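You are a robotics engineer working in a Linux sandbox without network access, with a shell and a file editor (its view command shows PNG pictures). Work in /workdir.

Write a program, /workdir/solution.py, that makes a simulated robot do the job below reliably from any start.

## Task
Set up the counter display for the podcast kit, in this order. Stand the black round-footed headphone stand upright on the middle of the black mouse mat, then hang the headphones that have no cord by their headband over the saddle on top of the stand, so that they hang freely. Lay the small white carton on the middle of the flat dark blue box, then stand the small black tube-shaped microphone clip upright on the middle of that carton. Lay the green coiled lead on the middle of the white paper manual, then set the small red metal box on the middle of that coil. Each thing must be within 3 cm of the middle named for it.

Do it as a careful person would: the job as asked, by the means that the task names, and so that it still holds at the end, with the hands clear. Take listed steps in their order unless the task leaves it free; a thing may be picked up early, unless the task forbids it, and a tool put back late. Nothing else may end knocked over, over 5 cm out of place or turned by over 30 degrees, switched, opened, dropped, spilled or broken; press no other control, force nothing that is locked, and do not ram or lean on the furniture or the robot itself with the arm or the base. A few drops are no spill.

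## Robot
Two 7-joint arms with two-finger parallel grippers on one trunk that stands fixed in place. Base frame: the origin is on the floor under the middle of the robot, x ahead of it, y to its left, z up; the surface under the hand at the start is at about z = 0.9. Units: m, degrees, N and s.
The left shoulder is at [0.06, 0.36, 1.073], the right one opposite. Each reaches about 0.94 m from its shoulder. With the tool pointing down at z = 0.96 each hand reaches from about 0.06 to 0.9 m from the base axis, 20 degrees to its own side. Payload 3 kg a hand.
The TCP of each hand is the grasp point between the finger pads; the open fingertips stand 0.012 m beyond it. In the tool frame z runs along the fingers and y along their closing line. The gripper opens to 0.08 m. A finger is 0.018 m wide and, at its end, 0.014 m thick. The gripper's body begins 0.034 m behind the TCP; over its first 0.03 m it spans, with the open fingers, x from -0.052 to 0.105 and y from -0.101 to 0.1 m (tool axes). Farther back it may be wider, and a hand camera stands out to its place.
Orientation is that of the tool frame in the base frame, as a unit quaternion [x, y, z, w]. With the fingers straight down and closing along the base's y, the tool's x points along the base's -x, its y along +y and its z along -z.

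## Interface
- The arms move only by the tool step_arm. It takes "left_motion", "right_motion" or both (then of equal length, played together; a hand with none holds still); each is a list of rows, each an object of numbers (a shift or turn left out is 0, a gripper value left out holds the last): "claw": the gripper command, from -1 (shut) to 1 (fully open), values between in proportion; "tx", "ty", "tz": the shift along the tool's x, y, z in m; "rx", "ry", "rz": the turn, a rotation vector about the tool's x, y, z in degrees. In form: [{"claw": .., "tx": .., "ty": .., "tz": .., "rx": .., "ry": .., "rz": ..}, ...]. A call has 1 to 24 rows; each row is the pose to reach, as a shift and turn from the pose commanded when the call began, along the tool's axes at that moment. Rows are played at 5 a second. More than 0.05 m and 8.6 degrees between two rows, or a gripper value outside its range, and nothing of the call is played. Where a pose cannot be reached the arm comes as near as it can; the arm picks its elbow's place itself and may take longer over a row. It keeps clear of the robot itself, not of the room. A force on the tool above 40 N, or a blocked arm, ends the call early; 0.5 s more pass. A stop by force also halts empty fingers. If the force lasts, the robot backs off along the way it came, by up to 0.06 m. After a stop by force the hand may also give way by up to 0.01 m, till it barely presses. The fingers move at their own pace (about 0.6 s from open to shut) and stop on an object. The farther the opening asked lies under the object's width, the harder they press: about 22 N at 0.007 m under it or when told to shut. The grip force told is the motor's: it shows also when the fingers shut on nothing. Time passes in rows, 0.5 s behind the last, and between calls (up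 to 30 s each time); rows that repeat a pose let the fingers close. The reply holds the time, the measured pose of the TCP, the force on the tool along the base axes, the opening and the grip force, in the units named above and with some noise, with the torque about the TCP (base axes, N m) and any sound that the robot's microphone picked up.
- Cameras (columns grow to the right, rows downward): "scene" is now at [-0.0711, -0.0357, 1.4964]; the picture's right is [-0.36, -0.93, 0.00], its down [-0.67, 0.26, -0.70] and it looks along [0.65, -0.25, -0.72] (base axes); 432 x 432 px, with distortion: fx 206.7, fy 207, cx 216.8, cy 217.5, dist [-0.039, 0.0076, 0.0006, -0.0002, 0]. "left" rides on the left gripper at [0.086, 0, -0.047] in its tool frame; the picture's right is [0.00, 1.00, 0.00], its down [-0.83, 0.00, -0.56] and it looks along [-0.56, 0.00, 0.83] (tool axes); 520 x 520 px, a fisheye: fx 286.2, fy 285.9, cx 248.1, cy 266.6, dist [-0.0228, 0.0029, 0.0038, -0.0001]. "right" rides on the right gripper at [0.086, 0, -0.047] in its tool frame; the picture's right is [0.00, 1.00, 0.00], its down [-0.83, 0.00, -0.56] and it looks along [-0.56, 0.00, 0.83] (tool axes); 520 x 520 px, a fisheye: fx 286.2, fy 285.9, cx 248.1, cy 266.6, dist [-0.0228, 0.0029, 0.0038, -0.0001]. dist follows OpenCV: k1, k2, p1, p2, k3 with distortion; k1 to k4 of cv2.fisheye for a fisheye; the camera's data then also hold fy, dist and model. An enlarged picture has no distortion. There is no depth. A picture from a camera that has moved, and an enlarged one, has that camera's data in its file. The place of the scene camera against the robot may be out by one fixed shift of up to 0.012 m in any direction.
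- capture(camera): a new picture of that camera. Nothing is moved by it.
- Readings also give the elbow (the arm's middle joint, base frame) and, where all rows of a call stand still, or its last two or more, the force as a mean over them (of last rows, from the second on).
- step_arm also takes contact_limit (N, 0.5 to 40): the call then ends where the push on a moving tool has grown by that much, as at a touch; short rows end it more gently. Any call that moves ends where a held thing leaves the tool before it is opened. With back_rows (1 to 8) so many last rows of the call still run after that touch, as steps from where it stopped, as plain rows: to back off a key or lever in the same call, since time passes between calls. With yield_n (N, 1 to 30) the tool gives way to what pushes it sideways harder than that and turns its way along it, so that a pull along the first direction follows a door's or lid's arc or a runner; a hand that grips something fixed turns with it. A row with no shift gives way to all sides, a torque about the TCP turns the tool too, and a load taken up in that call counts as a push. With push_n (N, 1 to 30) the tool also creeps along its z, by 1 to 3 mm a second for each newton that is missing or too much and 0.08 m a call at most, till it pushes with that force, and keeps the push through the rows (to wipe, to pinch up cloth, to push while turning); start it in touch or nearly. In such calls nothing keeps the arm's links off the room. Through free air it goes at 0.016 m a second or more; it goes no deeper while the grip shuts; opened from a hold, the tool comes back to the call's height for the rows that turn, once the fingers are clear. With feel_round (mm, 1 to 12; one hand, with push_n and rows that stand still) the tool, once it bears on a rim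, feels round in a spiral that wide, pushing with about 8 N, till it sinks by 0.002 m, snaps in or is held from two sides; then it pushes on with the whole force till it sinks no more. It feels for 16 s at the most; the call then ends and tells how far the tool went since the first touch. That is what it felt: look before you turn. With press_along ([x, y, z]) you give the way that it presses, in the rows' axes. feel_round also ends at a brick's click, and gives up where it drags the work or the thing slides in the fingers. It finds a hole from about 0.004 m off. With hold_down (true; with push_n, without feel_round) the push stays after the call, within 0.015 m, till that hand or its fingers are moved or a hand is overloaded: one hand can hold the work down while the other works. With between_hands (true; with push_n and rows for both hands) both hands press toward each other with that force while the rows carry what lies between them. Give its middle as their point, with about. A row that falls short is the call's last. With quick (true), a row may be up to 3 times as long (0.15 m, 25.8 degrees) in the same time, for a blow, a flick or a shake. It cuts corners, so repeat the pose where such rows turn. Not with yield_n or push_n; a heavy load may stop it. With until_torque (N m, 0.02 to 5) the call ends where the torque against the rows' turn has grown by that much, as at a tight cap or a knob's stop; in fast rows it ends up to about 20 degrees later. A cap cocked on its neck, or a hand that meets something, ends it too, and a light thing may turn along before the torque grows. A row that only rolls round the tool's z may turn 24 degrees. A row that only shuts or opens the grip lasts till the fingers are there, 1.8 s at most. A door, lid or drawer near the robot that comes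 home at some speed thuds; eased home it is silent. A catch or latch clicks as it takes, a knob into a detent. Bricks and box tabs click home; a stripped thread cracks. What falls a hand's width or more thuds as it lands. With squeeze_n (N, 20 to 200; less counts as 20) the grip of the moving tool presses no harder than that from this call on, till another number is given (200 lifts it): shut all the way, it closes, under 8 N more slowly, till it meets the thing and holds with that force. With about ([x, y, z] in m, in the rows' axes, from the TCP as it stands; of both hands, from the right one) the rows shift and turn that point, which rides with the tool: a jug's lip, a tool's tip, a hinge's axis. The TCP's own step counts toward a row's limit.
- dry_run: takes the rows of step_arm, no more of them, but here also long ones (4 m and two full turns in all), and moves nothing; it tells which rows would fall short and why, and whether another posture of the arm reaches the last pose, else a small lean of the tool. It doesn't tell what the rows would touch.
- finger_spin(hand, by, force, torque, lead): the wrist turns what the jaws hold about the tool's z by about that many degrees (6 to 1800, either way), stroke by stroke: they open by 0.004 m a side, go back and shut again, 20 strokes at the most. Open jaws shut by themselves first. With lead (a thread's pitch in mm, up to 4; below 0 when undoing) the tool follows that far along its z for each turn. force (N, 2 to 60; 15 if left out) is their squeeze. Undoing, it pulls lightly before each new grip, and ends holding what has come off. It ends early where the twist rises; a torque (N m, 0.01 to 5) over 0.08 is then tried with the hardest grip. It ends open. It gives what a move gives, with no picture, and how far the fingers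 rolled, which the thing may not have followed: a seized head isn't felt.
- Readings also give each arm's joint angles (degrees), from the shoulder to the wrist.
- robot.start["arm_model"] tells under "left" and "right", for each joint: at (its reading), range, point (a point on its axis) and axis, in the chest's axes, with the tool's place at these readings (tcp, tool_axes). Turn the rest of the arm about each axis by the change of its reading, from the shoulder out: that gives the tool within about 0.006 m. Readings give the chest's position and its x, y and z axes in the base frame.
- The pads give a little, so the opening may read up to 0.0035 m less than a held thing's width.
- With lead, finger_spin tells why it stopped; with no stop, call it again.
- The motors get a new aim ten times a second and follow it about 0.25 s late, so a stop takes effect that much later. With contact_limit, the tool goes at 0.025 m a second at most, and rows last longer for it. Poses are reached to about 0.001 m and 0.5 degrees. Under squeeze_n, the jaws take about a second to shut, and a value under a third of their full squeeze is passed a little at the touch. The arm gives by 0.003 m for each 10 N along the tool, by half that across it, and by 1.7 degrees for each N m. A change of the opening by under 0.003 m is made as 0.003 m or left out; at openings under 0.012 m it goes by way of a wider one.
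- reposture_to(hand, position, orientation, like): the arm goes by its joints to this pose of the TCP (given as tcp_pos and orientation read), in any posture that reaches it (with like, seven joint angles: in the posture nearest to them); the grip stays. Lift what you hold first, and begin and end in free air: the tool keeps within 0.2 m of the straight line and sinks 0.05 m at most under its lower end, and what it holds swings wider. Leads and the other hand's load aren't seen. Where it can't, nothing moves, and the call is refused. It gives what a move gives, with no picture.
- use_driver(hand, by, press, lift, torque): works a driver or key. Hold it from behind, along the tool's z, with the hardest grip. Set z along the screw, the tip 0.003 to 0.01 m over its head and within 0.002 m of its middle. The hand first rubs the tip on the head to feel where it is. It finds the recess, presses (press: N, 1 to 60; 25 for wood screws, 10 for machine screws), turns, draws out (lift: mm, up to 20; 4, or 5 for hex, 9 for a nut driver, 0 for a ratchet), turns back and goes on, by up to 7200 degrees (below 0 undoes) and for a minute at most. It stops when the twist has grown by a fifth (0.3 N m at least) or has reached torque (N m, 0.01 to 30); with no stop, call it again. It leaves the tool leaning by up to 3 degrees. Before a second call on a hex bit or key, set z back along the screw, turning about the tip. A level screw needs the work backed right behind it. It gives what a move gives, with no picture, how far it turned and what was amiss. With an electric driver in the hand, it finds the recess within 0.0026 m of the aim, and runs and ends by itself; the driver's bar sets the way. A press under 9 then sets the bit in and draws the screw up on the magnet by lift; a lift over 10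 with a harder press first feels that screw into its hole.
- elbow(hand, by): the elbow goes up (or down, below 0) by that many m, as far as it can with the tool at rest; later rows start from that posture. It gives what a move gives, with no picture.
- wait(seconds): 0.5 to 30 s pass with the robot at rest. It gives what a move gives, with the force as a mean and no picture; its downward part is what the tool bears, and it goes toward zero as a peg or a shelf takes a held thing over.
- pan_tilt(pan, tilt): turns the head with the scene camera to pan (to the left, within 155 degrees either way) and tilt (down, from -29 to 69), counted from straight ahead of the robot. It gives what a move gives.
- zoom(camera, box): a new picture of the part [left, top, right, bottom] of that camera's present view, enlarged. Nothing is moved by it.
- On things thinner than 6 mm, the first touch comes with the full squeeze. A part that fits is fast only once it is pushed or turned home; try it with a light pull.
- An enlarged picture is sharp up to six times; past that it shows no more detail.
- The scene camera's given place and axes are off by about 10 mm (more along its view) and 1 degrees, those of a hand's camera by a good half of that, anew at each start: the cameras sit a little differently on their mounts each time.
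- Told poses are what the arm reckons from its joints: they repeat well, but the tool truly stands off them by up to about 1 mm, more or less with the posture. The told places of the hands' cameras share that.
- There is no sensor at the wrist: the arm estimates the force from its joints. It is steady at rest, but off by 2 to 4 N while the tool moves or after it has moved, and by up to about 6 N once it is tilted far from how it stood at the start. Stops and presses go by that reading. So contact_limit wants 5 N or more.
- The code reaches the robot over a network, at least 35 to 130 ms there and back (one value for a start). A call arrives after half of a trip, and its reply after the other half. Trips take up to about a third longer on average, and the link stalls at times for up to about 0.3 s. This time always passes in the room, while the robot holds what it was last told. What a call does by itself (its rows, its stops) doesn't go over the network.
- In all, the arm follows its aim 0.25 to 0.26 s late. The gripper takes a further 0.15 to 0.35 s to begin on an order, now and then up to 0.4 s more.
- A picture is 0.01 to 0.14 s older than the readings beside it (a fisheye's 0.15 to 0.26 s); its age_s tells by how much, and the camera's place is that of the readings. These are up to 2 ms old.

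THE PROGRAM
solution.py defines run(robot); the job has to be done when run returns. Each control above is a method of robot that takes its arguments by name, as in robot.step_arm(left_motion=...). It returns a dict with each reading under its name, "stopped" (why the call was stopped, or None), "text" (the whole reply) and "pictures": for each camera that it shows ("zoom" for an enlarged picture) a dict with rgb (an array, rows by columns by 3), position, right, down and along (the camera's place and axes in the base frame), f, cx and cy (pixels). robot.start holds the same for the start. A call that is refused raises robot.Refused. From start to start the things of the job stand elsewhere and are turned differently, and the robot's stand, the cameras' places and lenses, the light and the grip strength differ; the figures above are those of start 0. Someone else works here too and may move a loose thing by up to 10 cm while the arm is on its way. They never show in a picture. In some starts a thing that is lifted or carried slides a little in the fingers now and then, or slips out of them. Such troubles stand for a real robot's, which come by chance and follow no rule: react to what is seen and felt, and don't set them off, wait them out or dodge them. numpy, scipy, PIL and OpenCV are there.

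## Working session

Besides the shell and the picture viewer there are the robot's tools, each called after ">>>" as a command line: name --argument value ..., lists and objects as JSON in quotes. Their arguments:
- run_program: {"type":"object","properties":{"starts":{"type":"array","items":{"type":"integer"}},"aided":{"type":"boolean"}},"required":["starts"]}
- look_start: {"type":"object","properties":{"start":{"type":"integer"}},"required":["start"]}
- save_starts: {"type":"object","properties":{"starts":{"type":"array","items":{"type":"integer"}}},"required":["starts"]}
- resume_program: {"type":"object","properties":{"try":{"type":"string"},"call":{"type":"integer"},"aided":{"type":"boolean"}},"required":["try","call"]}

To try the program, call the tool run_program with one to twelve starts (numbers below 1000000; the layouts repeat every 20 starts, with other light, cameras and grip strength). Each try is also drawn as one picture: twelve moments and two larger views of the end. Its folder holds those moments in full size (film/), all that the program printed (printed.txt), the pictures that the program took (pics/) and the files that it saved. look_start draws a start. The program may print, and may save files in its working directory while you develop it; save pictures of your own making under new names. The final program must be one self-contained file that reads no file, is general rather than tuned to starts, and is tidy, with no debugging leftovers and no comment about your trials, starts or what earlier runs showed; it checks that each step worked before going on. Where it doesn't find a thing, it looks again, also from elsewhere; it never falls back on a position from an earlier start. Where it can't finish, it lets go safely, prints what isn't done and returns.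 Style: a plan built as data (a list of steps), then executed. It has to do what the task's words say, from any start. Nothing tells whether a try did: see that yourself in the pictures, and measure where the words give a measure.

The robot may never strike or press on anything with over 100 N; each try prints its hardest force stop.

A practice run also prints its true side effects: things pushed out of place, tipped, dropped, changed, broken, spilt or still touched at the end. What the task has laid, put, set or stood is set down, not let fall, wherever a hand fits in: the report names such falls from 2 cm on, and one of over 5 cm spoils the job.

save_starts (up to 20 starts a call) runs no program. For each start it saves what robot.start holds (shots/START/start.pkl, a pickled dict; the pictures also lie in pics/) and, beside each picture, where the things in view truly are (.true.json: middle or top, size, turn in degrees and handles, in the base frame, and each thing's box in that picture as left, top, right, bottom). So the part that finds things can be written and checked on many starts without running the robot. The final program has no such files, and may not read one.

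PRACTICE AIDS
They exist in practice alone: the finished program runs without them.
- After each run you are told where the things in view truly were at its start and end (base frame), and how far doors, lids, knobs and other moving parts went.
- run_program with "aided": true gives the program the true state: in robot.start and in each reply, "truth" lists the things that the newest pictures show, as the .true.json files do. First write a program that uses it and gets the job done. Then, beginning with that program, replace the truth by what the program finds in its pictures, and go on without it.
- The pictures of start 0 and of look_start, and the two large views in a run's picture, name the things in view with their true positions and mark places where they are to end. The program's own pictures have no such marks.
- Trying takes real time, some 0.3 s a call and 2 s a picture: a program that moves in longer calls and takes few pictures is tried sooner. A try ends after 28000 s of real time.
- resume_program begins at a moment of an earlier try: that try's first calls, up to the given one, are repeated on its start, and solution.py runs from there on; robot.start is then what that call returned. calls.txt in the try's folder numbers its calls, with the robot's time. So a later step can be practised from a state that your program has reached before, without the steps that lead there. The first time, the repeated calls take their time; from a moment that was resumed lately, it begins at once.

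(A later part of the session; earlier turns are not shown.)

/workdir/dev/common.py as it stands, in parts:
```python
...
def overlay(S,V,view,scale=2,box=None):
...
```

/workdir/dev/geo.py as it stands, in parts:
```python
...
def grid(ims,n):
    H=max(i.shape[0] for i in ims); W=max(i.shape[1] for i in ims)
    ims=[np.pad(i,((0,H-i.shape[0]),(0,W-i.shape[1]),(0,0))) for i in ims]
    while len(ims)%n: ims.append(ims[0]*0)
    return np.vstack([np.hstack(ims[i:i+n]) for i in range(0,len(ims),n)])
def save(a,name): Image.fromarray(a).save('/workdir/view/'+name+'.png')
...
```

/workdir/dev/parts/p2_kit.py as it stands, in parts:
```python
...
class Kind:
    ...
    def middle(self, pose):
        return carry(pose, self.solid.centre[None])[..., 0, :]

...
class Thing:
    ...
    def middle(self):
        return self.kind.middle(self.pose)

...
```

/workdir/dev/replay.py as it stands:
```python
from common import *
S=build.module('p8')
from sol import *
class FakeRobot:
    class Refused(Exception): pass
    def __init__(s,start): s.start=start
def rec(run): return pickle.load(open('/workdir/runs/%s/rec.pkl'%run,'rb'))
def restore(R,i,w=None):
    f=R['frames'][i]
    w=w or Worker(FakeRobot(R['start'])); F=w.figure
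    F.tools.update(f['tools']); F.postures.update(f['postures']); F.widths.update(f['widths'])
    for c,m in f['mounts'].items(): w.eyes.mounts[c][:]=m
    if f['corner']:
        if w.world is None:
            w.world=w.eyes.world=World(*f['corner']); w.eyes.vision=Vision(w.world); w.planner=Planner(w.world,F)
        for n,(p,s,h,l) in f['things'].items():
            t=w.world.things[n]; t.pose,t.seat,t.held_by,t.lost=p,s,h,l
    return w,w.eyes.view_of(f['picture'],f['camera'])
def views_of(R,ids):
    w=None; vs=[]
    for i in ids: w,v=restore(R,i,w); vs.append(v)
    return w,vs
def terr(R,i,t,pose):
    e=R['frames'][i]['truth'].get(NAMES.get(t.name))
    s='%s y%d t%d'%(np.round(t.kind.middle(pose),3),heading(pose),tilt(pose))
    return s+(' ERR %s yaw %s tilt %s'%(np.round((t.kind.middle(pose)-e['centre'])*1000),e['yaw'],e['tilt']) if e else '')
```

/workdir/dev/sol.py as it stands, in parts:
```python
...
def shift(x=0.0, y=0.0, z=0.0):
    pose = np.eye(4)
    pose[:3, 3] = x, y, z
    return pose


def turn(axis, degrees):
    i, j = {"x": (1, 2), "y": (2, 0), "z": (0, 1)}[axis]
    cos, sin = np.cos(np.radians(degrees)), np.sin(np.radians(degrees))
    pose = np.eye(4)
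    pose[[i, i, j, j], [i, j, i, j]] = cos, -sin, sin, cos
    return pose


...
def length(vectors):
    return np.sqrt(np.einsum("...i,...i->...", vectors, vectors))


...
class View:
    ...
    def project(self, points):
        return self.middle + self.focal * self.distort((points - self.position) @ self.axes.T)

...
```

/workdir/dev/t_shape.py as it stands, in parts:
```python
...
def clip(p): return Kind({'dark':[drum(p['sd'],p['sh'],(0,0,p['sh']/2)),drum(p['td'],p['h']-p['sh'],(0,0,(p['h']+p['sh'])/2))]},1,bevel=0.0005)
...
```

```bash
cd /workdir/dev; ./sm 017_start3 017_start16 017_start17 017_start14; n=$(grep 'left the tool' ../runs/017_start17/log.txt | head -1 | sed -E 's/.*#([0-9]+).*/\1/'); ./lg 017_start17 $((n-2)) $((n+8))
```

```text
== 017_start3
#9 CHOOSE stand -> mat left cost 0.0/1.1 lean 0 h 3
#28 CHOOSE headphones -> stand right cost 0.0/0.9 lean 0 h 3
#32 follow headphones q 0.77 n 88 moved 0 mm 0 at [ 0.414 -0.251 1.004] y6 t0 ERR -2 0 0 a-1 (tilt 0)
#35 follow headphones q 0.71 n 66 moved 1 mm 0 at [ 0.414 -0.25 1.004] y6 t0 ERR -2 1 0 a-1 (tilt 0)
#38 follow stand LOST q 0.59 n 64 moved 0 mm 0 at [0.415 0.005 1.014] y43 t0 ERR 0 1 0 a-1 (tilt 0)
#41 LOCATE stand q 0.81 v 3 at [0.415 0.005 1.014] y44 t0 ERR 0 1 0 a0 (tilt 0)
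#43 held headphones q 0.79 n 33 moved 0 mm 0 at [0.416 0.003 1.053] y44 t0 ERR -2 -1 0 a0 (tilt 1)
#43 follow stand q 0.74 n 29 moved 1 mm 1 at [0.414 0.005 1.015] y43 t0 ERR -1 1 1 a-1 (tilt 0)
#51 CHOOSE carton -> blue box left cost 1.2/7.5 lean 14 h 3
#69 follow blue box LOST q 0.68 n 385 moved 12 mm 0 at [ 0.753 -0.126 0.926] y108 t0 ERR 3 -1 1 a0 (tilt 0)
#69 LOCATE blue box q 0.69 v 3 at [ 0.753 -0.125 0.926] y108 t0 ERR 3 0 1 a0 (tilt 0)
#71 LOCATE blue box q 0.71 v 4 at [ 0.751 -0.125 0.926] y108 t0 ERR 1 0 1 a0 (tilt 0)
#71 CHOOSE clip -> carton right cost 0.1/5.4 lean 15 h 3
#90 follow blue box q 0.71 n 376 moved 2 mm 0 at [ 0.753 -0.126 0.926] y108 t0 ERR 3 -1 1 a0 (tilt 0)
#90 CHOOSE coil -> manual right cost 0.3/0.5 lean 0 h 3
#108 follow blue box q 0.68 n 374 moved 1 mm 0 at [ 0.751 -0.126 0.926] y108 t0 ERR 1 -1 1 a0 (tilt 0)
#108 CHOOSE red box -> coil right cost 4.3/5.4 lean 9 h 3
#118 held red box q 0.66 n 39 moved 0 mm 0 at [ 0.397 -0.501 0.971] y-175 t0 ERR 0 0 0 a-1 (tilt 0)
#126 follow blue box q 0.70 n 377 moved 1 mm 0 at [ 0.753 -0.126 0.926] y108 t0 ERR 3 -1 1 a0 (tilt 0)
#126 REVIEWED 3 3 11 2 7 4
== 017_start16
#9 CHOOSE stand -> mat left cost 0.0/0.9 lean 0 h 3
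#18 step l rows 24 [ 0.384 -0.03 1.148] w 0.0 g 18.6 F [0.2, 0.4, 0.2] STOP17 the held thing left the tool
#20 PRINT stand the headphone stand on the mouse mat: stand slipped in the fingers
#24 LOCATE stand q 0.98 v 3 at [3.860e-01 1.000e-03 1.012e+00] y-67 t0 ERR 0 0 0 a0 (tilt 2)
#24 CHOOSE stand -> mat left cost 0.0/0.6 lean 0 h 3
#34 held stand q 0.77 n 29 moved 0 mm 0 at [ 0.378 -0.146 1.034] y19 t0 ERR 0 0 -2 a0 (tilt 2)
#42 follow red box LOST q 0.79 n 70 moved 1 mm 1 at [ 0.616 -0.44 0.912] y87 t0 ERR 2 0 0 a0 (tilt 0)
#42 LOCATE red box q 0.79 v 3 at [ 0.616 -0.44 0.912] y87 t0 ERR 2 0 0 a0 (tilt 0)
#44 LOCATE red box q 0.86 v 4 at [ 0.616 -0.44 0.912] y87 t0 ERR 2 0 0 a1 (tilt 0)
#44 CHOOSE headphones -> stand right cost 0.0/0.8 lean 0 h 3
#64 CHOOSE carton -> blue box right cost 0.0/1.3 lean 0 h 5
#73 step r rows 17 [ 0.625 -0.076 1.002] w 0.0 g 18.3 F [-2.5, -0.5, 0.3] STOP4 the held thing left the tool
#75 PRINT lay the carton on the blue box: carton slipped in the fingers
#79 LOCATE carton q 0.98 v 3 at [ 0.623 -0.069 0.931] y0 t0 ERR 2 1 1 a0 (tilt 0)
#79 CHOOSE carton -> blue box right cost 0.0/1.3 lean 0 h 5
#97 follow blue box LOST q 0.72 n 258 moved 1 mm 1 at [ 0.766 -0.248 0.926] y1 t0 ERR 1 0 1 a0 (tilt 0)
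#97 LOCATE blue box q 0.77 v 3 at [ 0.765 -0.245 0.927] y10 t9 ERR 0 3 2 a8 (tilt 0)
#99 LOCATE blue box q 0.76 v 4 at [ 0.766 -0.245 0.926] y8 t9 ERR 1 3 1 a6 (tilt 0)
#99 CHOOSE clip -> carton right cost 0.8/2.1 lean 29 h 3
#106 follow clip q 0.76 n 20 moved 0 mm 0 at [0.634 0.239 0.935] y-32 t0 ERR 0 1 0 a0 (tilt 0)
#118 follow blue box q 0.78 n 251 moved 0 mm 2 at [ 0.766 -0.245 0.925] y10 t9 ERR 1 3 0 a8 (tilt 0)
#118 CHOOSE coil -> manual right cost 0.3/0.8 lean 0 h 5
#136 follow blue box q 0.78 n 253 moved 0 mm 0 at [ 0.766 -0.245 0.926] y10 t9 ERR 1 3 1 a8 (tilt 0)
#136 CHOOSE red box -> coil right cost 0.0/1.0 lean 0 h 3
#154 follow blue box q 0.79 n 251 moved 0 mm 0 at [ 0.766 -0.245 0.926] y10 t9 ERR 1 3 1 a8 (tilt 0)
#154 REVIEWED 5 2 2 3 1 4
== 017_start17
#9 CHOOSE carton -> counter left cost 0.9/4.8 lean 0 h 10
#29 CHOOSE stand -> mat left cost 0.0/0.5 lean 0 h 3
#39 held stand q 0.78 n 32 moved 0 mm 0 at [ 0.475 -0.016 1.035] y4 t0 ERR 0 1 0 a0 (tilt 0)
#47 CHOOSE headphones -> stand right cost 0.1/0.8 lean 0 h 3
#56 step r rows 14 [ 0.474 -0.25 1.153] w 0.0136 g 0.1 F [1.0, -2.9, -0.4] STOP5 the held thing left the tool
#58 PRINT hang the headphones over the stand's saddle: headphones slipped in the fingers
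#62 LOCATE headphones LOST q 0.04 v 3 at [ 0.474 -0.25 1.052] y42 t0 ERR 125 225 1015 a9 (tilt 101)
#64 LOCATE headphones LOST q 0.03 v 4 at [ 0.474 -0.25 1.052] y42 t0 ERR 125 225 1015 a9 (tilt 101)
#66 LOCATE headphones LOST q 0.03 v 5 at [ 0.474 -0.25 1.052] y42 t0 ERR 125 225 1015 a9 (tilt 101)
#68 LOCATE headphones LOST q 0.03 v 6 at [ 0.474 -0.25 1.052] y42 t0 ERR 125 225 1015 a9 (tilt 101)
#71 LOCATE headphones LOST q 0.03 v 7 at [ 0.474 -0.25 1.052] y42 t0 ERR 125 225 1015 a9 (tilt 101)
#73 LOCATE headphones LOST q 0.03 v 8 at [ 0.474 -0.25 1.052] y42 t0 ERR 125 225 1015 a9 (tilt 101)
#73 CHOOSE carton -> blue box left cost 1.2/2.6 lean 14 h 10
#80 follow carton q 0.75 n 39 moved 2 mm 2 at [0.43 0.755 0.93 ] y-1 t0 ERR -2 0 0 a-2 (tilt 0)
#93 follow blue box LOST q 0.79 n 238 moved 4 mm 0 at [0.82 0.054 0.925] y52 t0 ERR -1 1 0 a0 (tilt 0)
#93 LOCATE blue box q 0.79 v 3 at [0.82 0.054 0.925] y52 t0 ERR -1 1 0 a0 (tilt 0)
#93 LOCATE headphones LOST q 0.04 v 3 at [ 0.474 -0.25 1.052] y42 t0 ERR 125 225 1015 a9 (tilt 101)
#93 LOCATE blue box q 0.79 v 3 at [0.82 0.054 0.925] y52 t0 ERR -1 1 0 a0 (tilt 0)
#95 LOCATE headphones LOST q 0.03 v 4 at [ 0.474 -0.25 1.052] y42 t0 ERR 125 225 1015 a9 (tilt 101)
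#97 LOCATE headphones LOST q 0.03 v 5 at [ 0.474 -0.25 1.052] y42 t0 ERR 125 225 1015 a9 (tilt 101)
#99 LOCATE headphones LOST q 0.03 v 6 at [ 0.474 -0.25 1.052] y42 t0 ERR 125 225 1015 a9 (tilt 101)
#102 LOCATE headphones LOST q 0.03 v 7 at [ 0.474 -0.25 1.052] y42 t0 ERR 125 225 1015 a9 (tilt 101)
#104 LOCATE headphones LOST q 0.03 v 8 at [ 0.474 -0.25 1.052] y42 t0 ERR 125 225 1015 a9 (tilt 101)
#104 CHOOSE clip -> carton right cost 0.6/1.3 lean 30 h 3
#112 follow clip q 0.79 n 23 moved 0 mm 0 at [0.587 0.355 0.935] y4 t0 ERR 0 2 0 a0 (tilt 0)
#124 follow blue box q 0.77 n 357 moved 1 mm 0 at [0.821 0.054 0.925] y52 t0 ERR 0 1 0 a0 (tilt 0)
#124 LOCATE headphones q 0.76 v 3 at [0.632 0.492 0.946] y79 t94 ERR 283 967 909 a46 (tilt 101)
#124 CHOOSE coil -> manual right cost 0.0/0.2 lean 0 h 3
#134 held coil q 0.86 n 85 moved 3 mm 1 at [ 0.469 -0.518 0.951] y-44 t2 ERR -2 0 0 a1 (tilt 2)
#142 follow blue box q 0.76 n 302 moved 0 mm 0 at [0.821 0.054 0.925] y52 t0 ERR 0 1 0 a0 (tilt 0)
#142 LOCATE headphones q 0.84 v 3 at [0.644 0.492 0.945] y82 t94 ERR 295 967 908 a49 (tilt 101)
#142 CHOOSE red box -> coil right cost 0.0/0.9 lean 0 h 3
#151 step r rows 21 [ 0.593 -0.386 0.983] w 0.0 g 19.6 F [2.1, -1.3, -0.9] STOP12 the held thing left the tool
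#153 PRINT set the red box on the coil: red box slipped in the fingers
#157 follow blue box q 0.78 n 237 moved 0 mm 0 at [0.821 0.054 0.925] y52 t0 ERR 0 1 0 a0 (tilt 0)
#157 LOCATE red box q 0.96 v 3 at [ 0.616 -0.355 0.911] y172 t0 ERR 0 2 -1 a-1 (tilt 0)
#157 LOCATE headphones q 0.81 v 3 at [0.645 0.492 0.945] y83 t94 ERR 296 967 908 a50 (tilt 101)
#157 CHOOSE red box -> coil right cost 0.0/0.9 lean 0 h 3
#175 follow blue box q 0.79 n 358 moved 0 mm 0 at [0.821 0.054 0.925] y52 t0 ERR 0 1 0 a0 (tilt 0)
#175 LOCATE headphones q 0.81 v 3 at [0.645 0.493 0.945] y83 t94 ERR 296 968 908 a51 (tilt 101)
#175 PRINT NOT DONE: hang the headphones over the stand's saddle
#175 REVIEWED 3 inf 2 2 4 1
== 017_start14
#9 CHOOSE stand -> mat left cost 0.0/0.4 lean 0 h 3
#19 held stand q 0.78 n 31 moved 0 mm 0 at [ 0.422 -0.116 1.035] y-4 t0 ERR -1 0 0 a0 (tilt 0)
#27 CHOOSE headphones -> stand right cost 0.0/0.7 lean 0 h 3
#37 held headphones q 0.78 n 31 moved 0 mm 0 at [ 0.417 -0.192 1.051] y175 t0 ERR -2 0 5 a0 (tilt 0)
#39 held headphones q 0.75 n 27 moved 0 mm 0 at [ 0.423 -0.115 1.052] y177 t0 ERR -2 0 5 a0 (tilt 0)
#47 CHOOSE carton -> counter left cost 0.2/2.7 lean 15 h 10
#49 follow carton q 0.79 n 92 moved 0 mm 0 at [0.768 0.061 0.931] y0 t0 ERR -1 0 1 a0 (tilt 0)
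#66 CHOOSE carton -> blue box right cost 0.1/1.3 lean 0 h 10
#85 CHOOSE clip -> carton right cost 0.2/0.7 lean 15 h 3
#104 CHOOSE coil -> manual right cost 0.0/0.2 lean 0 h 3
#122 CHOOSE red box -> coil right cost 0.0/1.1 lean 0 h 3
#129 follow red box q 0.65 n 46 moved 0 mm 0 at [ 0.652 -0.438 0.912] y45 t0 ERR 0 1 0 a0 (tilt 0)
#140 REVIEWED 1 1 1 2 3 3
{right 21} #54 follow headphones q 0.95 n 114 moved 1 mm 0 at [ 0.474 -0.3 1.005] y53 t0 ERR 1 2 1 a0 (tilt 0)
#55 step r rows 2 [ 0.474 -0.3 1.106] w 0.036 g 24.7 F [1.4, -2.1, 2.0] 
#56 step r rows 14 [ 0.474 -0.25 1.153] w 0.0136 g 0.1 F [1.0, -2.9, -0.4] STOP5 the held thing left the tool
#57 wait r [ 0.475 -0.25 1.153] w 0.0 g 18.8 F [1.6, -1.7, -0.5] heard: thud
#58 step r rows 8 [ 0.474 -0.251 1.278] w 0.0 g 19.1 F [2.3, -0.4, 0.2] 
#58 PRINT hang the headphones over the stand's saddle: headphones slipped in the fingers
#59 repo r dq 1 [ 0.38 -0.5 1.42] w 0.0 g 19.6 F [1.9, -1.8, 0.3] 
{left 22} {right 23} {scene 24} #62 follow carton q 0.96 n 165 moved 4 mm 1 at [0.43 0.759 0.93 ] y1 t0 ERR -2 4 0 a1 (tilt 0)
#62 seek headphones 0.25 q 0.00 n 0
#62 seek headphones 2.0 q 0.16 n 642 at [0.531 0.411 0.937] y-98 t100 ERR 182 886 900 a48 (tilt 101)
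#62 LOCATE headphones LOST q 0.04 v 3 at [ 0.474 -0.25 1.052] y42 t0 ERR 125 225 1015 a9 (tilt 101)
#63 repo r dq 1 [ 0.374 -0.249 1.22 ] w 0.0 g 19.9 F [2.4, -2.0, -0.8] 
{right 25} #64 seek headphones 0.25 q 0.00 n 0
#64 seek headphones 2.0 q 0.00 n 0
#64 LOCATE headphones LOST q 0.03 v 4 at [ 0.474 -0.25 1.052] y42 t0 ERR 125 225 1015 a9 (tilt 101)
```

```bash
cd /workdir/dev; ./lg 017_start3 60 69 | cut -c1-170; python - <<'E'
from replay import *
ims=[]
for run,ns in (('017_start3',(61,67,68,69)),('017_start16',(95,96))):
    R=rec(run); ix={f['n']:i for i,f in enumerate(R['frames'])}
    for n in ns:
        w,v=restore(R,ix[n]); t=w.world.things['blue box']; e=R['frames'][ix[n]]['truth'].get('adapter box') or e
        t.pose=shift(*e['centre'][:2],.9)@turn('z',e['yaw'])
        im=overlay(S,w.eyes.vision,v,scale=3); c=v.project(t.middle()[None])[0]*3; r=int(3*v.focal[0]*.16/length(t.middle()-v.position))
        x,y=np.clip(np.int32(c),r,im.shape[0]-r) if 2*r<im.shape[0] else (im.shape[0]//2,)*2; r=min(r,im.shape[0]//2)
        ims.append(cv2.resize(im[y-r:y+r,x-r:x+r],(480,480)))
save(grid(ims,3),'a')
E
```

```text
#60 step l rows 17 [ 0.74 -0.116 1.018] w 0.069 g 28.3 F [0.0, 1.0, -3.6] 
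{left 26} #61 held carton q 0.94 n 81 moved 0 mm 0 at [ 0.752 -0.126 1.002] y48 t0 ERR 0 0 2 a0 (tilt 0)
#61 follow blue box q 0.85 n 62 moved 12 mm 0 at [ 0.753 -0.137 0.925] y109 t0 ERR 3 -12 0 a0 (tilt 0)
#62 step l rows 2 [ 0.742 -0.126 1.012] w 0.069 g 28.1 F [0.6, 0.4, -3.8] 
#63 step l rows 15 guard [ 0.741 -0.126 0.998] w 0.069 g 28.0 F [0.2, 0.3, -2.0] STOP11 touch
#63 lowered True dz 1.8
#64 step l rows 2 [ 0.741 -0.126 0.998] w 0.08 g 0.1 F [0.5, 0.1, -0.2] 
#65 step l rows 8 [ 0.731 -0.116 1.12 ] w 0.08 g 0.0 F [0.5, 0.5, 0.1] 
#66 repo l dq 0 [0.38 0.32 1.42] w 0.08 g 0.1 F [0.5, -0.1, 0.3] 
{left 27} {right 28} {scene 29} #69 follow blue box LOST q 0.68 n 385 moved 12 mm 0 at [ 0.753 -0.126 0.926] y108 t0 ERR 3 -1 1 a0 (tilt 0)
#69 seek blue box 0.25 q 0.54 n 338 at [ 0.74 -0.15 0.916] y25 t15 ERR -10 -25 -9 a-83 (tilt 0)
#69 seek blue box 2.0 q 0.54 n 338 at [ 0.74 -0.15 0.916] y25 t15 ERR -10 -25 -9 a-83 (tilt 0)
#69 LOCATE blue box q 0.69 v 3 at [ 0.753 -0.125 0.926] y108 t0 ERR 3 0 1 a0 (tilt 0)
```

View /workdir/view/a.png

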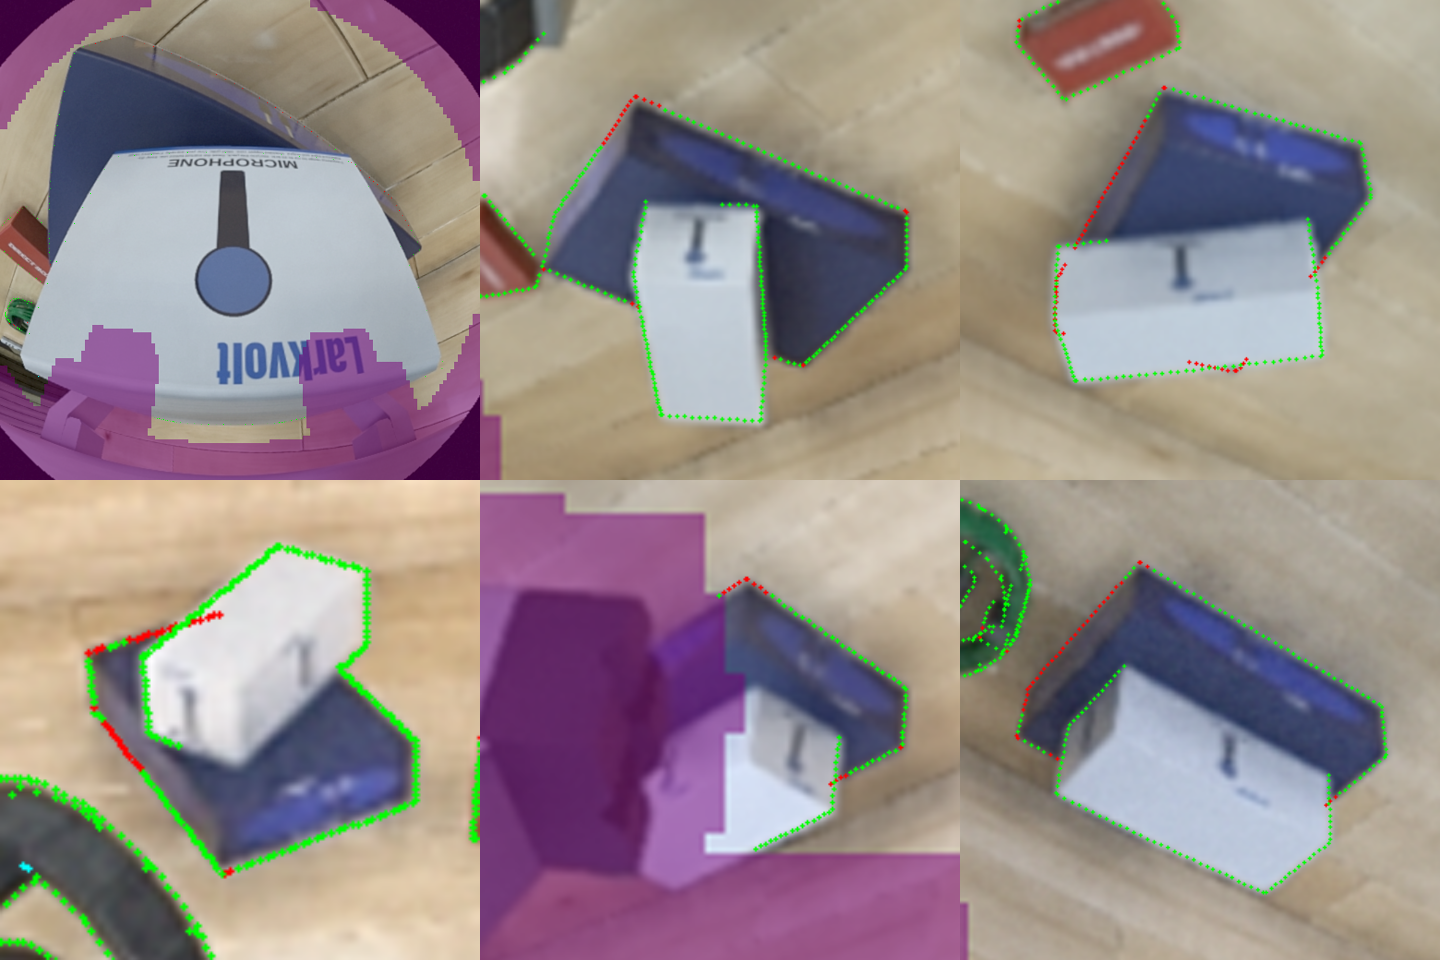

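```bash
cd /workdir/dev; ls; wc -l parts/*; cat parts/p1_geometry.py parts/p2_kit.py
```

```text
build.py
col.py
common.py
debug.py
draw.py
e1.py
e2.py
e3.py
e4.py
e5.py
ed.py
explib.py
geo.py
kin.py
last_full.py
lg
mk.py
montage.py
mounts12.pkl
parts
parts_v1
replay.py
shape0.py
show.py
sm
sol.py
t1.py
t_arm.py
t_bias.py
t_close.py
t_coil.py
t_edge.py
t_fall.py
t_find.py
t_oth.py
t_pad.py
t_plan.py
t_q.py
t_shape.py
x_coil.py
  216 parts/p1_geometry.py
  262 parts/p2_kit.py
  368 parts/p3_vision.py
  158 parts/p4_arm.py
  424 parts/p5_planner.py
  200 parts/p6_body.py
  317 parts/p7_worker.py
   26 parts/p8_plan.py
 1971 total
"""Sets up the counter display for the podcast kit.

The job is the list PLAN at the end of this file. Every thing is known by a simple solid model and
a colour; its pose is found by fitting the model's outline to pictures. Every transfer is planned
against these models, looked at from close by, made by touch, and checked before the next one.
Units are metres and degrees; a pose is a 4 x 4 matrix in the robot's base frame.
"""
import contextlib
import functools
import itertools
from dataclasses import dataclass, field, replace

import cv2
import numpy as np
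from scipy.spatial.distance import cdist
from scipy.spatial.transform import Rotation

# ------------------------------------------------------------------------------------------------
# Geometry
# ------------------------------------------------------------------------------------------------


def shift(x=0.0, y=0.0, z=0.0):
    pose = np.eye(4)
    pose[:3, 3] = x, y, z
    return pose


def turn(axis, degrees):
    i, j = {"x": (1, 2), "y": (2, 0), "z": (0, 1)}[axis]
    cos, sin = np.cos(np.radians(degrees)), np.sin(np.radians(degrees))
    pose = np.eye(4)
    pose[[i, i, j, j], [i, j, i, j]] = cos, -sin, sin, cos
    return pose


def moved(pose, by):
    """The pose shifted along the base axes."""
    result = pose.copy()
    result[..., :3, 3] += by
    return result


def raised(pose, height):
    return moved(pose, [0, 0, height])


def backed(tool, distance):
    return tool @ shift(0, 0, -distance)


def inverse(pose):
    return np.linalg.inv(pose)


def carry(pose, points):
    """Points (n, 3) taken through one pose or through an array of poses."""
    return points @ np.swapaxes(pose[..., :3, :3], -1, -2) + pose[..., None, :3, 3]


def length(vectors):
    return np.sqrt(np.einsum("...i,...i->...", vectors, vectors))


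def unit(vectors):
    return vectors / np.maximum(length(vectors), 1e-12)[..., None]


def rotation_vector(matrices):
    flat = Rotation.from_matrix(matrices.reshape(-1, 3, 3)).as_rotvec()
    return flat.reshape(matrices.shape[:-1])


def rotation_matrix(vectors):
    return Rotation.from_rotvec(vectors.reshape(-1, 3)).as_matrix().reshape(vectors.shape + (3,))


def between(start, end, share):
    """The pose that lies this share of the way from start to end."""
    swing = rotation_vector(np.swapaxes(start[..., :3, :3], -1, -2) @ end[..., :3, :3])
    result = start + (end - start) * share
    result[..., :3, :3] = start[..., :3, :3] @ rotation_matrix(swing * share)
    return result


def gap(start, end):
    """Distance and angle between two poses."""
    trace = np.einsum("...ij,...ij->...", start[..., :3, :3], end[..., :3, :3])
    return (length(end[..., :3, 3] - start[..., :3, 3]),
            np.degrees(np.arccos(np.clip((trace - 1) / 2, -1, 1))))


def heading(pose):
    return np.degrees(np.arctan2(pose[1, 0], pose[0, 0]))


def tilt(pose):
    return np.degrees(np.arccos(np.clip(pose[2, 2], -1, 1)))


def ramp(values, zero, one):
    return np.clip((values - zero) / (one - zero), 0, 1)


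class Part:
    """A box or a cylinder (about its z axis), centred on its frame."""

    def __init__(self, size, frame, is_round=False):
        self.half, self.frame, self.is_round = np.array(size) / 2, frame, is_round
        self.back = inverse(frame)
        sides = (24 if size[0] > 0.03 else 12) if is_round else 4
        angles = (np.arange(sides) + 0.5) * 2 * np.pi / sides
        ring = np.c_[np.cos(angles), np.sin(angles), np.zeros(sides)] * self.half
        ring *= 1 if is_round else np.sqrt(2)
        up = np.array([0, 0, 1.0])
        following = np.roll(ring, -1, 0)
        walls = unit(np.cross(following - ring, up))
        rise = up * self.half[2]
        self.edges = []
        for a, b, wall, before in zip(ring, following, walls, np.roll(walls, 1, 0)):
            self.edges += [(a + rise, b + rise, wall, up), (a - rise, b - rise, wall, -up),
                           (a - rise, a + rise, wall, before)]
        self.normals = np.vstack([walls, up, -up]) @ frame[:3, :3].T
        self.offsets = (np.r_[(walls * ring).sum(1), self.half[2], self.half[2]]
                        + self.normals @ frame[:3, 3])

    def distance(self, points):
        local = np.abs(carry(self.back, points))
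        if self.is_round:
            beyond = np.c_[np.hypot(local[:, 0], local[:, 1]), local[:, 2]] - self.half[1:]
        else:
            beyond = local - self.half
        return length(np.maximum(beyond, 0)) + np.minimum(beyond.max(1), 0)

    def depth(self, origin, rays):
        """How far each ray runs before it enters this part; infinite where it misses."""
        slope = self.normals @ rays.T
        slope[slope == 0] = 1e-12
        reach = (self.offsets - self.normals @ origin)[:, None] / slope
        enter = np.where(slope < 0, reach, 0).max(0)
        leave = np.where(slope > 0, reach, np.inf).min(0)
        return np.where(enter < leave, enter, np.inf)


def block(size, centre, axis="z", degrees=0.0):
    return Part(size, shift(*centre) @ turn(axis, degrees))


def drum(diameter, height, centre, along="z"):
    axis = {"x": turn("y", 90), "y": turn("x", 90), "z": np.eye(4)}[along]
    return Part((diameter, diameter, height), shift(*centre) @ axis, is_round=True)


def span(low, high):
    """A box given by two opposite corners."""
    low, high = np.array(low, float), np.array(high, float)
    return block(np.abs(high - low), (low + high) / 2)


def rod(start, end, diameter):
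    way = np.subtract(end, start)
    frame = (shift(*np.add(start, way / 2)) @ turn("z", np.degrees(np.arctan2(way[1], way[0])))
             @ turn("y", np.degrees(np.arccos(unit(way)[2]))))
    return Part((diameter, diameter, length(way)), frame, is_round=True)


class Solid:
    """A rigid union of parts, with sample points along their edges."""

    def __init__(self, parts, spacing=0.005):
        self.parts = parts
        samples, corners = [], []
        for part in parts:
            axes, origin = part.frame[:3, :3], part.frame[:3, 3]
            for a, b, first, second in part.edges:
                count = max(1, round(length(b - a) / spacing))
                corners += [axes @ a + origin, axes @ b + origin]
                rest = [axes @ unit(b - a), axes @ first, axes @ second]
                samples += [[axes @ (a + (b - a) * (i + 0.5) / count) + origin] + rest
                            for i in range(count)]
        self.points, self.tangents, self.first, self.second = np.swapaxes(samples, 0, 1)
        self.corners = np.array(corners)
        low, high = self.corners.min(0), self.corners.max(0)
        self.centre, self.half = (low + high) / 2, (high - low) / 2
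        self.radius = length(self.corners - self.centre).max()
        self.skin = thinned(np.vstack([self.corners, self.points]), 0.012)

    def distance(self, points, exact_within=0.05):
        """Signed distance of points from the solid; only a lower bound where they are far off."""
        result = length(np.maximum(np.abs(points - self.centre) - self.half, 0))
        near = result < exact_within
        if near.any():
            result[near] = np.min([part.distance(points[near]) for part in self.parts], 0)
        return result

    def gaps_to(self, other, poses, exact_within):
        """The gaps to another solid when this one stands at each of the poses in its frame."""
        sides = ((other, carry(poses, self.skin)), (self, carry(inverse(poses), other.skin)))
        return np.min([solid.distance(points.reshape(-1, 3), exact_within).reshape(len(poses), -1).min(1)
                       for solid, points in sides], 0)

    def depth(self, pose, origin, rays):
        """How far rays of the base frame run before they meet the solid at this pose."""
        origin, rays = (origin - pose[:3, 3]) @ pose[:3, :3], rays @ pose[:3, :3]
        result = np.full(len(rays), np.inf)
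        near = length(np.cross(self.centre - origin, rays)) < self.radius
        if near.any():
            result[near] = np.min([part.depth(origin, rays[near]) for part in self.parts], 0)
        return result


def thinned(points, cell):
    """One of the points for each cell of a grid, the earliest."""
    return points[np.unique(np.floor(points / cell), axis=0, return_index=True)[1]]


# ------------------------------------------------------------------------------------------------
# The things and the room
# ------------------------------------------------------------------------------------------------

COUNTER_TOP = 0.9
COUNTER_DEPTH = 0.65
WALL_TOP = 1.315
FULL_OPENING = 0.08
POINTING_DOWN = turn("y", 180)
UPRIGHT = np.eye(4)


@dataclass
class Grip:
    """A way to hold a thing: the tool in the thing's frame, and the jaws' width and opening."""
    tool: np.ndarray
    width: float
    opening: float
    cost: float
    fits: bool = None


def pinches(point, closing, width, opening, cost=0.0, cants=(0,)):
    """The grips at a point that close along a line (or canted against it), from all sides of it."""
    across = unit(np.array(closing, float))
    along = unit(np.cross(across, np.cross(across, [0, 0, 1] if abs(across[2]) < 0.9 else [0, 1, 0])))
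    tool = shift(*point)
    tool[:3, :3] = np.c_[np.cross(across, along), across, along]
    return [Grip(tool @ turn("z", flip) @ turn("y", lean) @ turn("x", cant), width, opening,
                 cost + abs(cant) / 6)
            for flip in (0, 180) for lean in range(0, 360, 15) for cant in cants]


def leeway(give):
    """How far a fit may move a thing along and about the base axes, if it may tilt by `give`."""
    return np.array([0.02, 0.02, 0.0005 + 0.0015 * give, give, give, 15])


class Kind:
    """What is known beforehand of a thing.

    looks: its parts by colour, the chief colour first; symmetry: the turn about its upright axis
    that leaves it unchanged; twins: the turns that leave it looking much the same; fallen: the
    other ways in which it can rest; unseen: its parts of no telling colour; roughness: how loosely
    the model follows its outline; bevel: how far inside the model's its outline lies; give: how
    far it may lie off level, in degrees; topples: it would not stay upright if it were set down.
    """

    def __init__(self, looks, symmetry, grips=(), twins=(), fallen=(), unseen=(), roughness=1.0,
                 bevel=0.0005, give=0.3, topples=False):
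        self.looks = {colour: Solid(parts) for colour, parts in looks.items()}
        self.colour = next(iter(looks))
        self.solid = Solid(sum(looks.values(), []) + list(unseen))
        self.symmetry, self.grips, self.roughness, self.bevel = symmetry, list(grips), roughness, bevel
        self.twins = twins
        self.height = self.solid.corners[:, 2].max()
        self.spread = leeway(give)
        self.rests = [UPRIGHT] + [self.grounded(rest) for rest in fallen]
        self.steady = self.rests[-1] if topples else UPRIGHT
        self.search_cell = float(np.clip(self.solid.radius / 15, 0.004, 0.007))
        self.search_reach = int((self.solid.radius + 0.02) / self.search_cell)
        self.templates = {}

    def grounded(self, rest):
        corners = carry(rest, self.solid.corners)
        return moved(rest, -np.r_[self.middle(rest)[:2], corners[:, 2].min()])

    def middle(self, pose):
        return carry(pose, self.solid.centre[None])[..., 0, :]

    def yaws(self, rest, step):
        return np.arange(0, self.symmetry if rest is UPRIGHT else 360, step)

    def slices(self, rest):
        """Level cuts through the thing's chief colour, as heights with templates to search by."""
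        if id(rest) not in self.templates:
            look, cell = self.looks[self.colour], self.search_cell
            top = carry(rest, look.corners)[:, 2].max()
            count = int(np.ceil(top / 0.04))
            steps = np.arange(-self.search_reach, self.search_reach + 1) * cell
            cuts = []
            for low in np.arange(count) * top / count:
                heights = np.arange(low + 0.001, low + top / count, 0.004)
                grid = np.stack(np.meshgrid(steps, steps, heights, indexing="ij"), -1)
                solid = look.distance(carry(inverse(rest), grid.reshape(-1, 3)), 0.005) < 0.002
                solid = solid.reshape(grid.shape[:3])
                if solid.any():
                    inside = solid.any(2).astype(np.float32)
                    away = cv2.distanceTransform(np.uint8(1 - inside), cv2.DIST_L2, 3) * cell
                    ring = ((away > 0.004) & (away < 0.02)).astype(np.float32)
                    cuts.append((np.average(heights, weights=solid.sum((0, 1))), np.sqrt(inside.sum()),
                                 inside / inside.sum() - ring / ring.sum()))
            total = 2 * sum(weight for _, weight, _ in cuts)
            self.templates[id(rest)] = [(height, cut * weight / total) for height, weight, cut in cuts]
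        return self.templates[id(rest)]


def stand_kind():
    parts = [drum(0.124, 0.009, (0, 0, 0.0045)), drum(0.01, 0.206, (0, 0.056, 0.111)),
             span((-0.013, -0.023, 0.2135), (0.013, 0.063, 0.221))]
    grips = pinches((0, 0.004, 0.217), (1, 0, 0), 0.026, 0.06)
    return Kind({"dark": parts}, 360, grips, bevel=0.0003)


def headphones_kind():
    underside = np.array([(0.014, 0.199), (0.042, 0.1865), (0.063, 0.1655), (0.072, 0.142)])
    dark, silver = [block((0.031, 0.0365, 0.009), (0, 0, 0.2035))], []
    for side in (-1, 1):
        for start, end in zip(underside, underside[1:]):
            way = unit(end - start)
            x, z = (start + end) / 2 + 0.0045 * np.array([-way[1], way[0]])
            slope = np.degrees(np.arctan2(-way[1], way[0]))
            dark.append(block((length(end - start) + 0.003, 0.0365, 0.009), (side * x, 0, z),
                              "y", side * slope))
        dark += [drum(0.095, 0.022, (side * 0.047, 0, 0.048), "x"),
                 block((0.007, 0.024, 0.04), (side * 0.08, 0, 0.092))]
        silver += [drum(0.092, 0.016, (side * 0.066, 0, 0.048), "x"),
                   drum(0.062, 0.011, (side * 0.0795, 0, 0.048), "x"),
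                   block((0.011, 0.04, 0.04), (side * 0.083, 0, 0.13))]
    grips = pinches((0, 0, 0.205), (0, 1, 0), 0.036, 0.065)
    grips += [replace(grip, tool=backed(grip.tool, 0.02)) for side in (-1, 1)
              for grip in pinches((side * 0.0605, 0, 0.048), (1, 0, 0), 0.049, 0.07, 1.0)]
    return Kind({"dark": dark}, 180, grips, fallen=[turn("x", 100.5)], unseen=silver, roughness=1.3,
                bevel=0.001, topples=True)


def clip_kind():
    parts = [drum(0.0225, 0.03, (0, 0, 0.015)), drum(0.0365, 0.04, (0, 0, 0.05))]
    grips = [grip for yaw in range(0, 180, 30)
             for grip in pinches((0, 0, 0.053), turn("z", yaw)[:3, 0], 0.037, 0.065)]
    return Kind({"dark": parts}, 1, grips, fallen=[turn("x", 90)])


def coil_kind():
    radii = np.array([0.054, 0.0625])
    angles = np.radians(np.arange(0, 361, 20) + 10)
    ring = np.c_[np.cos(angles), np.sin(angles)] * radii
    green, grips = [], []
    for start, end in zip(ring, ring[1:]):
        way = end - start
        green.append(block((length(way) + 0.002, 0.013, 0.024), (*(start + end) / 2, 0.015),
                           "z", np.degrees(np.arctan2(way[1], way[0]))))
    for degrees, opening, outward, cost in ((90, 0.034, 0, 0), (-90, 0.034, 0, 0.3),
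                                            (25, 0.028, 0.0015, 1.2), (155, 0.028, 0.0015, 1.2)):
        spot = turn("z", degrees)[:2, 0]
        across = unit(spot / radii)
        grips += pinches((*(spot * radii + outward * across), 0.022), (*across, 0), 0.018, opening, cost,
                         (0, -10, 10))
    dark, silver = [], []
    for side in (-1, 1):
        dark += [block((0.021, 0.0125, 0.03), (side * 0.049, 0, 0.015)),
                 drum(0.021, 0.033, (side * 0.0105, -0.0065, 0.015), "y")]
        silver.append(drum(0.017, 0.015, (side * 0.0105, 0.0175, 0.015), "y"))
    return Kind({"green": green, "dark": dark, "white": silver}, 360, grips, twins=range(30, 360, 30),
                roughness=1.5, bevel=0.001)


def box_kind(colour, size, grips=(), bevel=0.0015, **more):
    return Kind({colour: [block(size, (0, 0, size[2] / 2))]}, 180, grips, bevel=bevel, **more)


def red_box_kind():
    grips = [grip for x, z, cost in ((0, 0.018, 0), (0, 0.025, 0.6), (-0.018, 0.021, 1), (0.018, 0.021, 1))
             for grip in pinches((x, 0, z), (0, 1, 0), 0.052, 0.072, cost, (0, -10, 10))]
    return box_kind("red", (0.08, 0.052, 0.024), grips)


def carton_kind():
    grips = [grip for y, cost in ((0, 0), (-0.015, 0.8), (0.015, 0.8))
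             for grip in pinches((0, y, 0.047), (1, 0, 0), 0.07, FULL_OPENING, cost, (0, -8, 8))]
    return box_kind("white", (0.07, 0.16, 0.06), grips)


KINDS = {
    "blue box": box_kind("blue", (0.14, 0.2, 0.05)),
    "red box": red_box_kind(),
    "coil": coil_kind(),
    "manual": box_kind("white", (0.21, 0.15, 0.008), bevel=0.001, give=3),
    "carton": carton_kind(),
    "mixer": box_kind("slate", (0.22, 0.22, 0.034), unseen=[block((0.19, 0.19, 0.02), (0, 0, 0.044))],
                      roughness=2),
    "headphones": headphones_kind(),
    "mat": box_kind("dark", (0.197, 0.165, 0.003), bevel=0.001),
    "stand": stand_kind(),
    "clip": clip_kind(),
}
OPEN_PADS = Kind({"dark": [span((-0.011, side * 0.0405, -0.0045), (0.007, side * 0.05, 0.011))
                           for side in (-1, 1)]}, 180, roughness=0.4, bevel=0)


@dataclass(eq=False)
class Thing:
    """A thing as it is known. seat: a pose that gives the height and the way in which it rests;
    lost: it is not at its pose any more, and has not been seen elsewhere; alarms: how often it
    was doubted at this place; misses: how often it was searched for in vain."""
    name: str
    kind: Kind
    pose: np.ndarray = None
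    seat: np.ndarray = None
    held_by: str = None
    lost: bool = True
    alarms: int = 0
    misses: int = 0

    def middle(self):
        return self.kind.middle(self.pose)

    def seated(self):
        """Its seat, slid and turned to where the thing is."""
        pose = turn("z", heading(self.pose @ inverse(self.seat))) @ self.seat
        return moved(pose, (self.middle() - self.kind.middle(pose)) * [1, 1, 0])


# The counter, its back wall with what is fixed to it, the flight case and the microphone boom, as
# they stand from the counter's front right corner; each with how far its place can be trusted.
ROOM = [(Solid(parts, spacing=0.5), trust) for trust, parts in (
    (8.0, [span((0, 0, 0.5), (COUNTER_DEPTH, 2.6, COUNTER_TOP))]),
    (1.5, [span((COUNTER_DEPTH, 0, 0.5), (0.9, 2.6, WALL_TOP))]),
    (1.0, [span((0.62, 0.08, 1.21), (0.7, 0.61, WALL_TOP)), span((0.56, 0.03, 1.16), (0.7, 0.17, 1.42))]),
    (0.8, [block((0.28, 0.17, 0.27), (-0.173, 0.176, 1.08), "z", 12)]),
    (1.0, [rod((-0.122, 1.572, 1.15), (-0.122, 1.572, 1.24), 0.035),
           rod((-0.122, 1.59, 1.22), (-0.122, 1.852, 1.45), 0.035),
           rod((-0.122, 1.852, 1.45), (-0.122, 2.21, 1.28), 0.035)]))]


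class World:
    """The things, and the room about the counter, placed by the counter's front right corner."""

    def __init__(self, front, right):
        self.front, self.right, self.back = front, right, front + COUNTER_DEPTH
        self.things = {name: Thing(name, kind) for name, kind in KINDS.items()}
        self.corner = shift(front, right, 0)

    def others(self, thing):
        return [other for other in self.things.values() if other is not thing and not other.lost]

    def bounds(self, margin=0.0):
        """The ranges of x and y on the counter in which things of the job are looked for."""
        return np.array([[self.front + margin, self.back - margin], [self.right + margin, 0.8]])

    def floors(self, thing, bounds):
        """The tops on which the thing may rest within these ranges of x and y: heights and ranges."""
        floors = [(COUNTER_TOP, bounds)]
        for other in self.others(thing):
            corners = carry(other.pose, other.kind.solid.corners)
            shared = np.c_[np.maximum(corners.min(0)[:2], bounds[:, 0]),
                           np.minimum(corners.max(0)[:2], bounds[:, 1])]
            bears = other.kind.height < 0.065 and other.kind.solid.radius > 0.8 * thing.kind.solid.half[0]
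            if bears and not other.held_by and (np.diff(shared) > 0.01).all():
                floors.append((corners[:, 2].max(), shared))
        return floors

    def ends_on_counter(self, origin, rays):
        """Which rays end on the counter or on its back wall."""
        with np.errstate(divide="ignore", invalid="ignore"):
            top = origin + rays * ((COUNTER_TOP - origin[2]) / rays[:, 2])[:, None]
            wall = origin + rays * ((self.back - origin[0]) / rays[:, 0])[:, None]
        on_top = ((rays[:, 2] < 0) & (top[:, 0] > self.front + 0.012) & (top[:, 0] < self.back)
                  & (top[:, 1] > self.right + 0.012))
        on_wall = ((rays[:, 0] > 0) & (wall[:, 2] > COUNTER_TOP) & (wall[:, 2] < WALL_TOP - 0.1)
                   & (wall[:, 1] > self.right + 0.012))
        return on_top | on_wall
```

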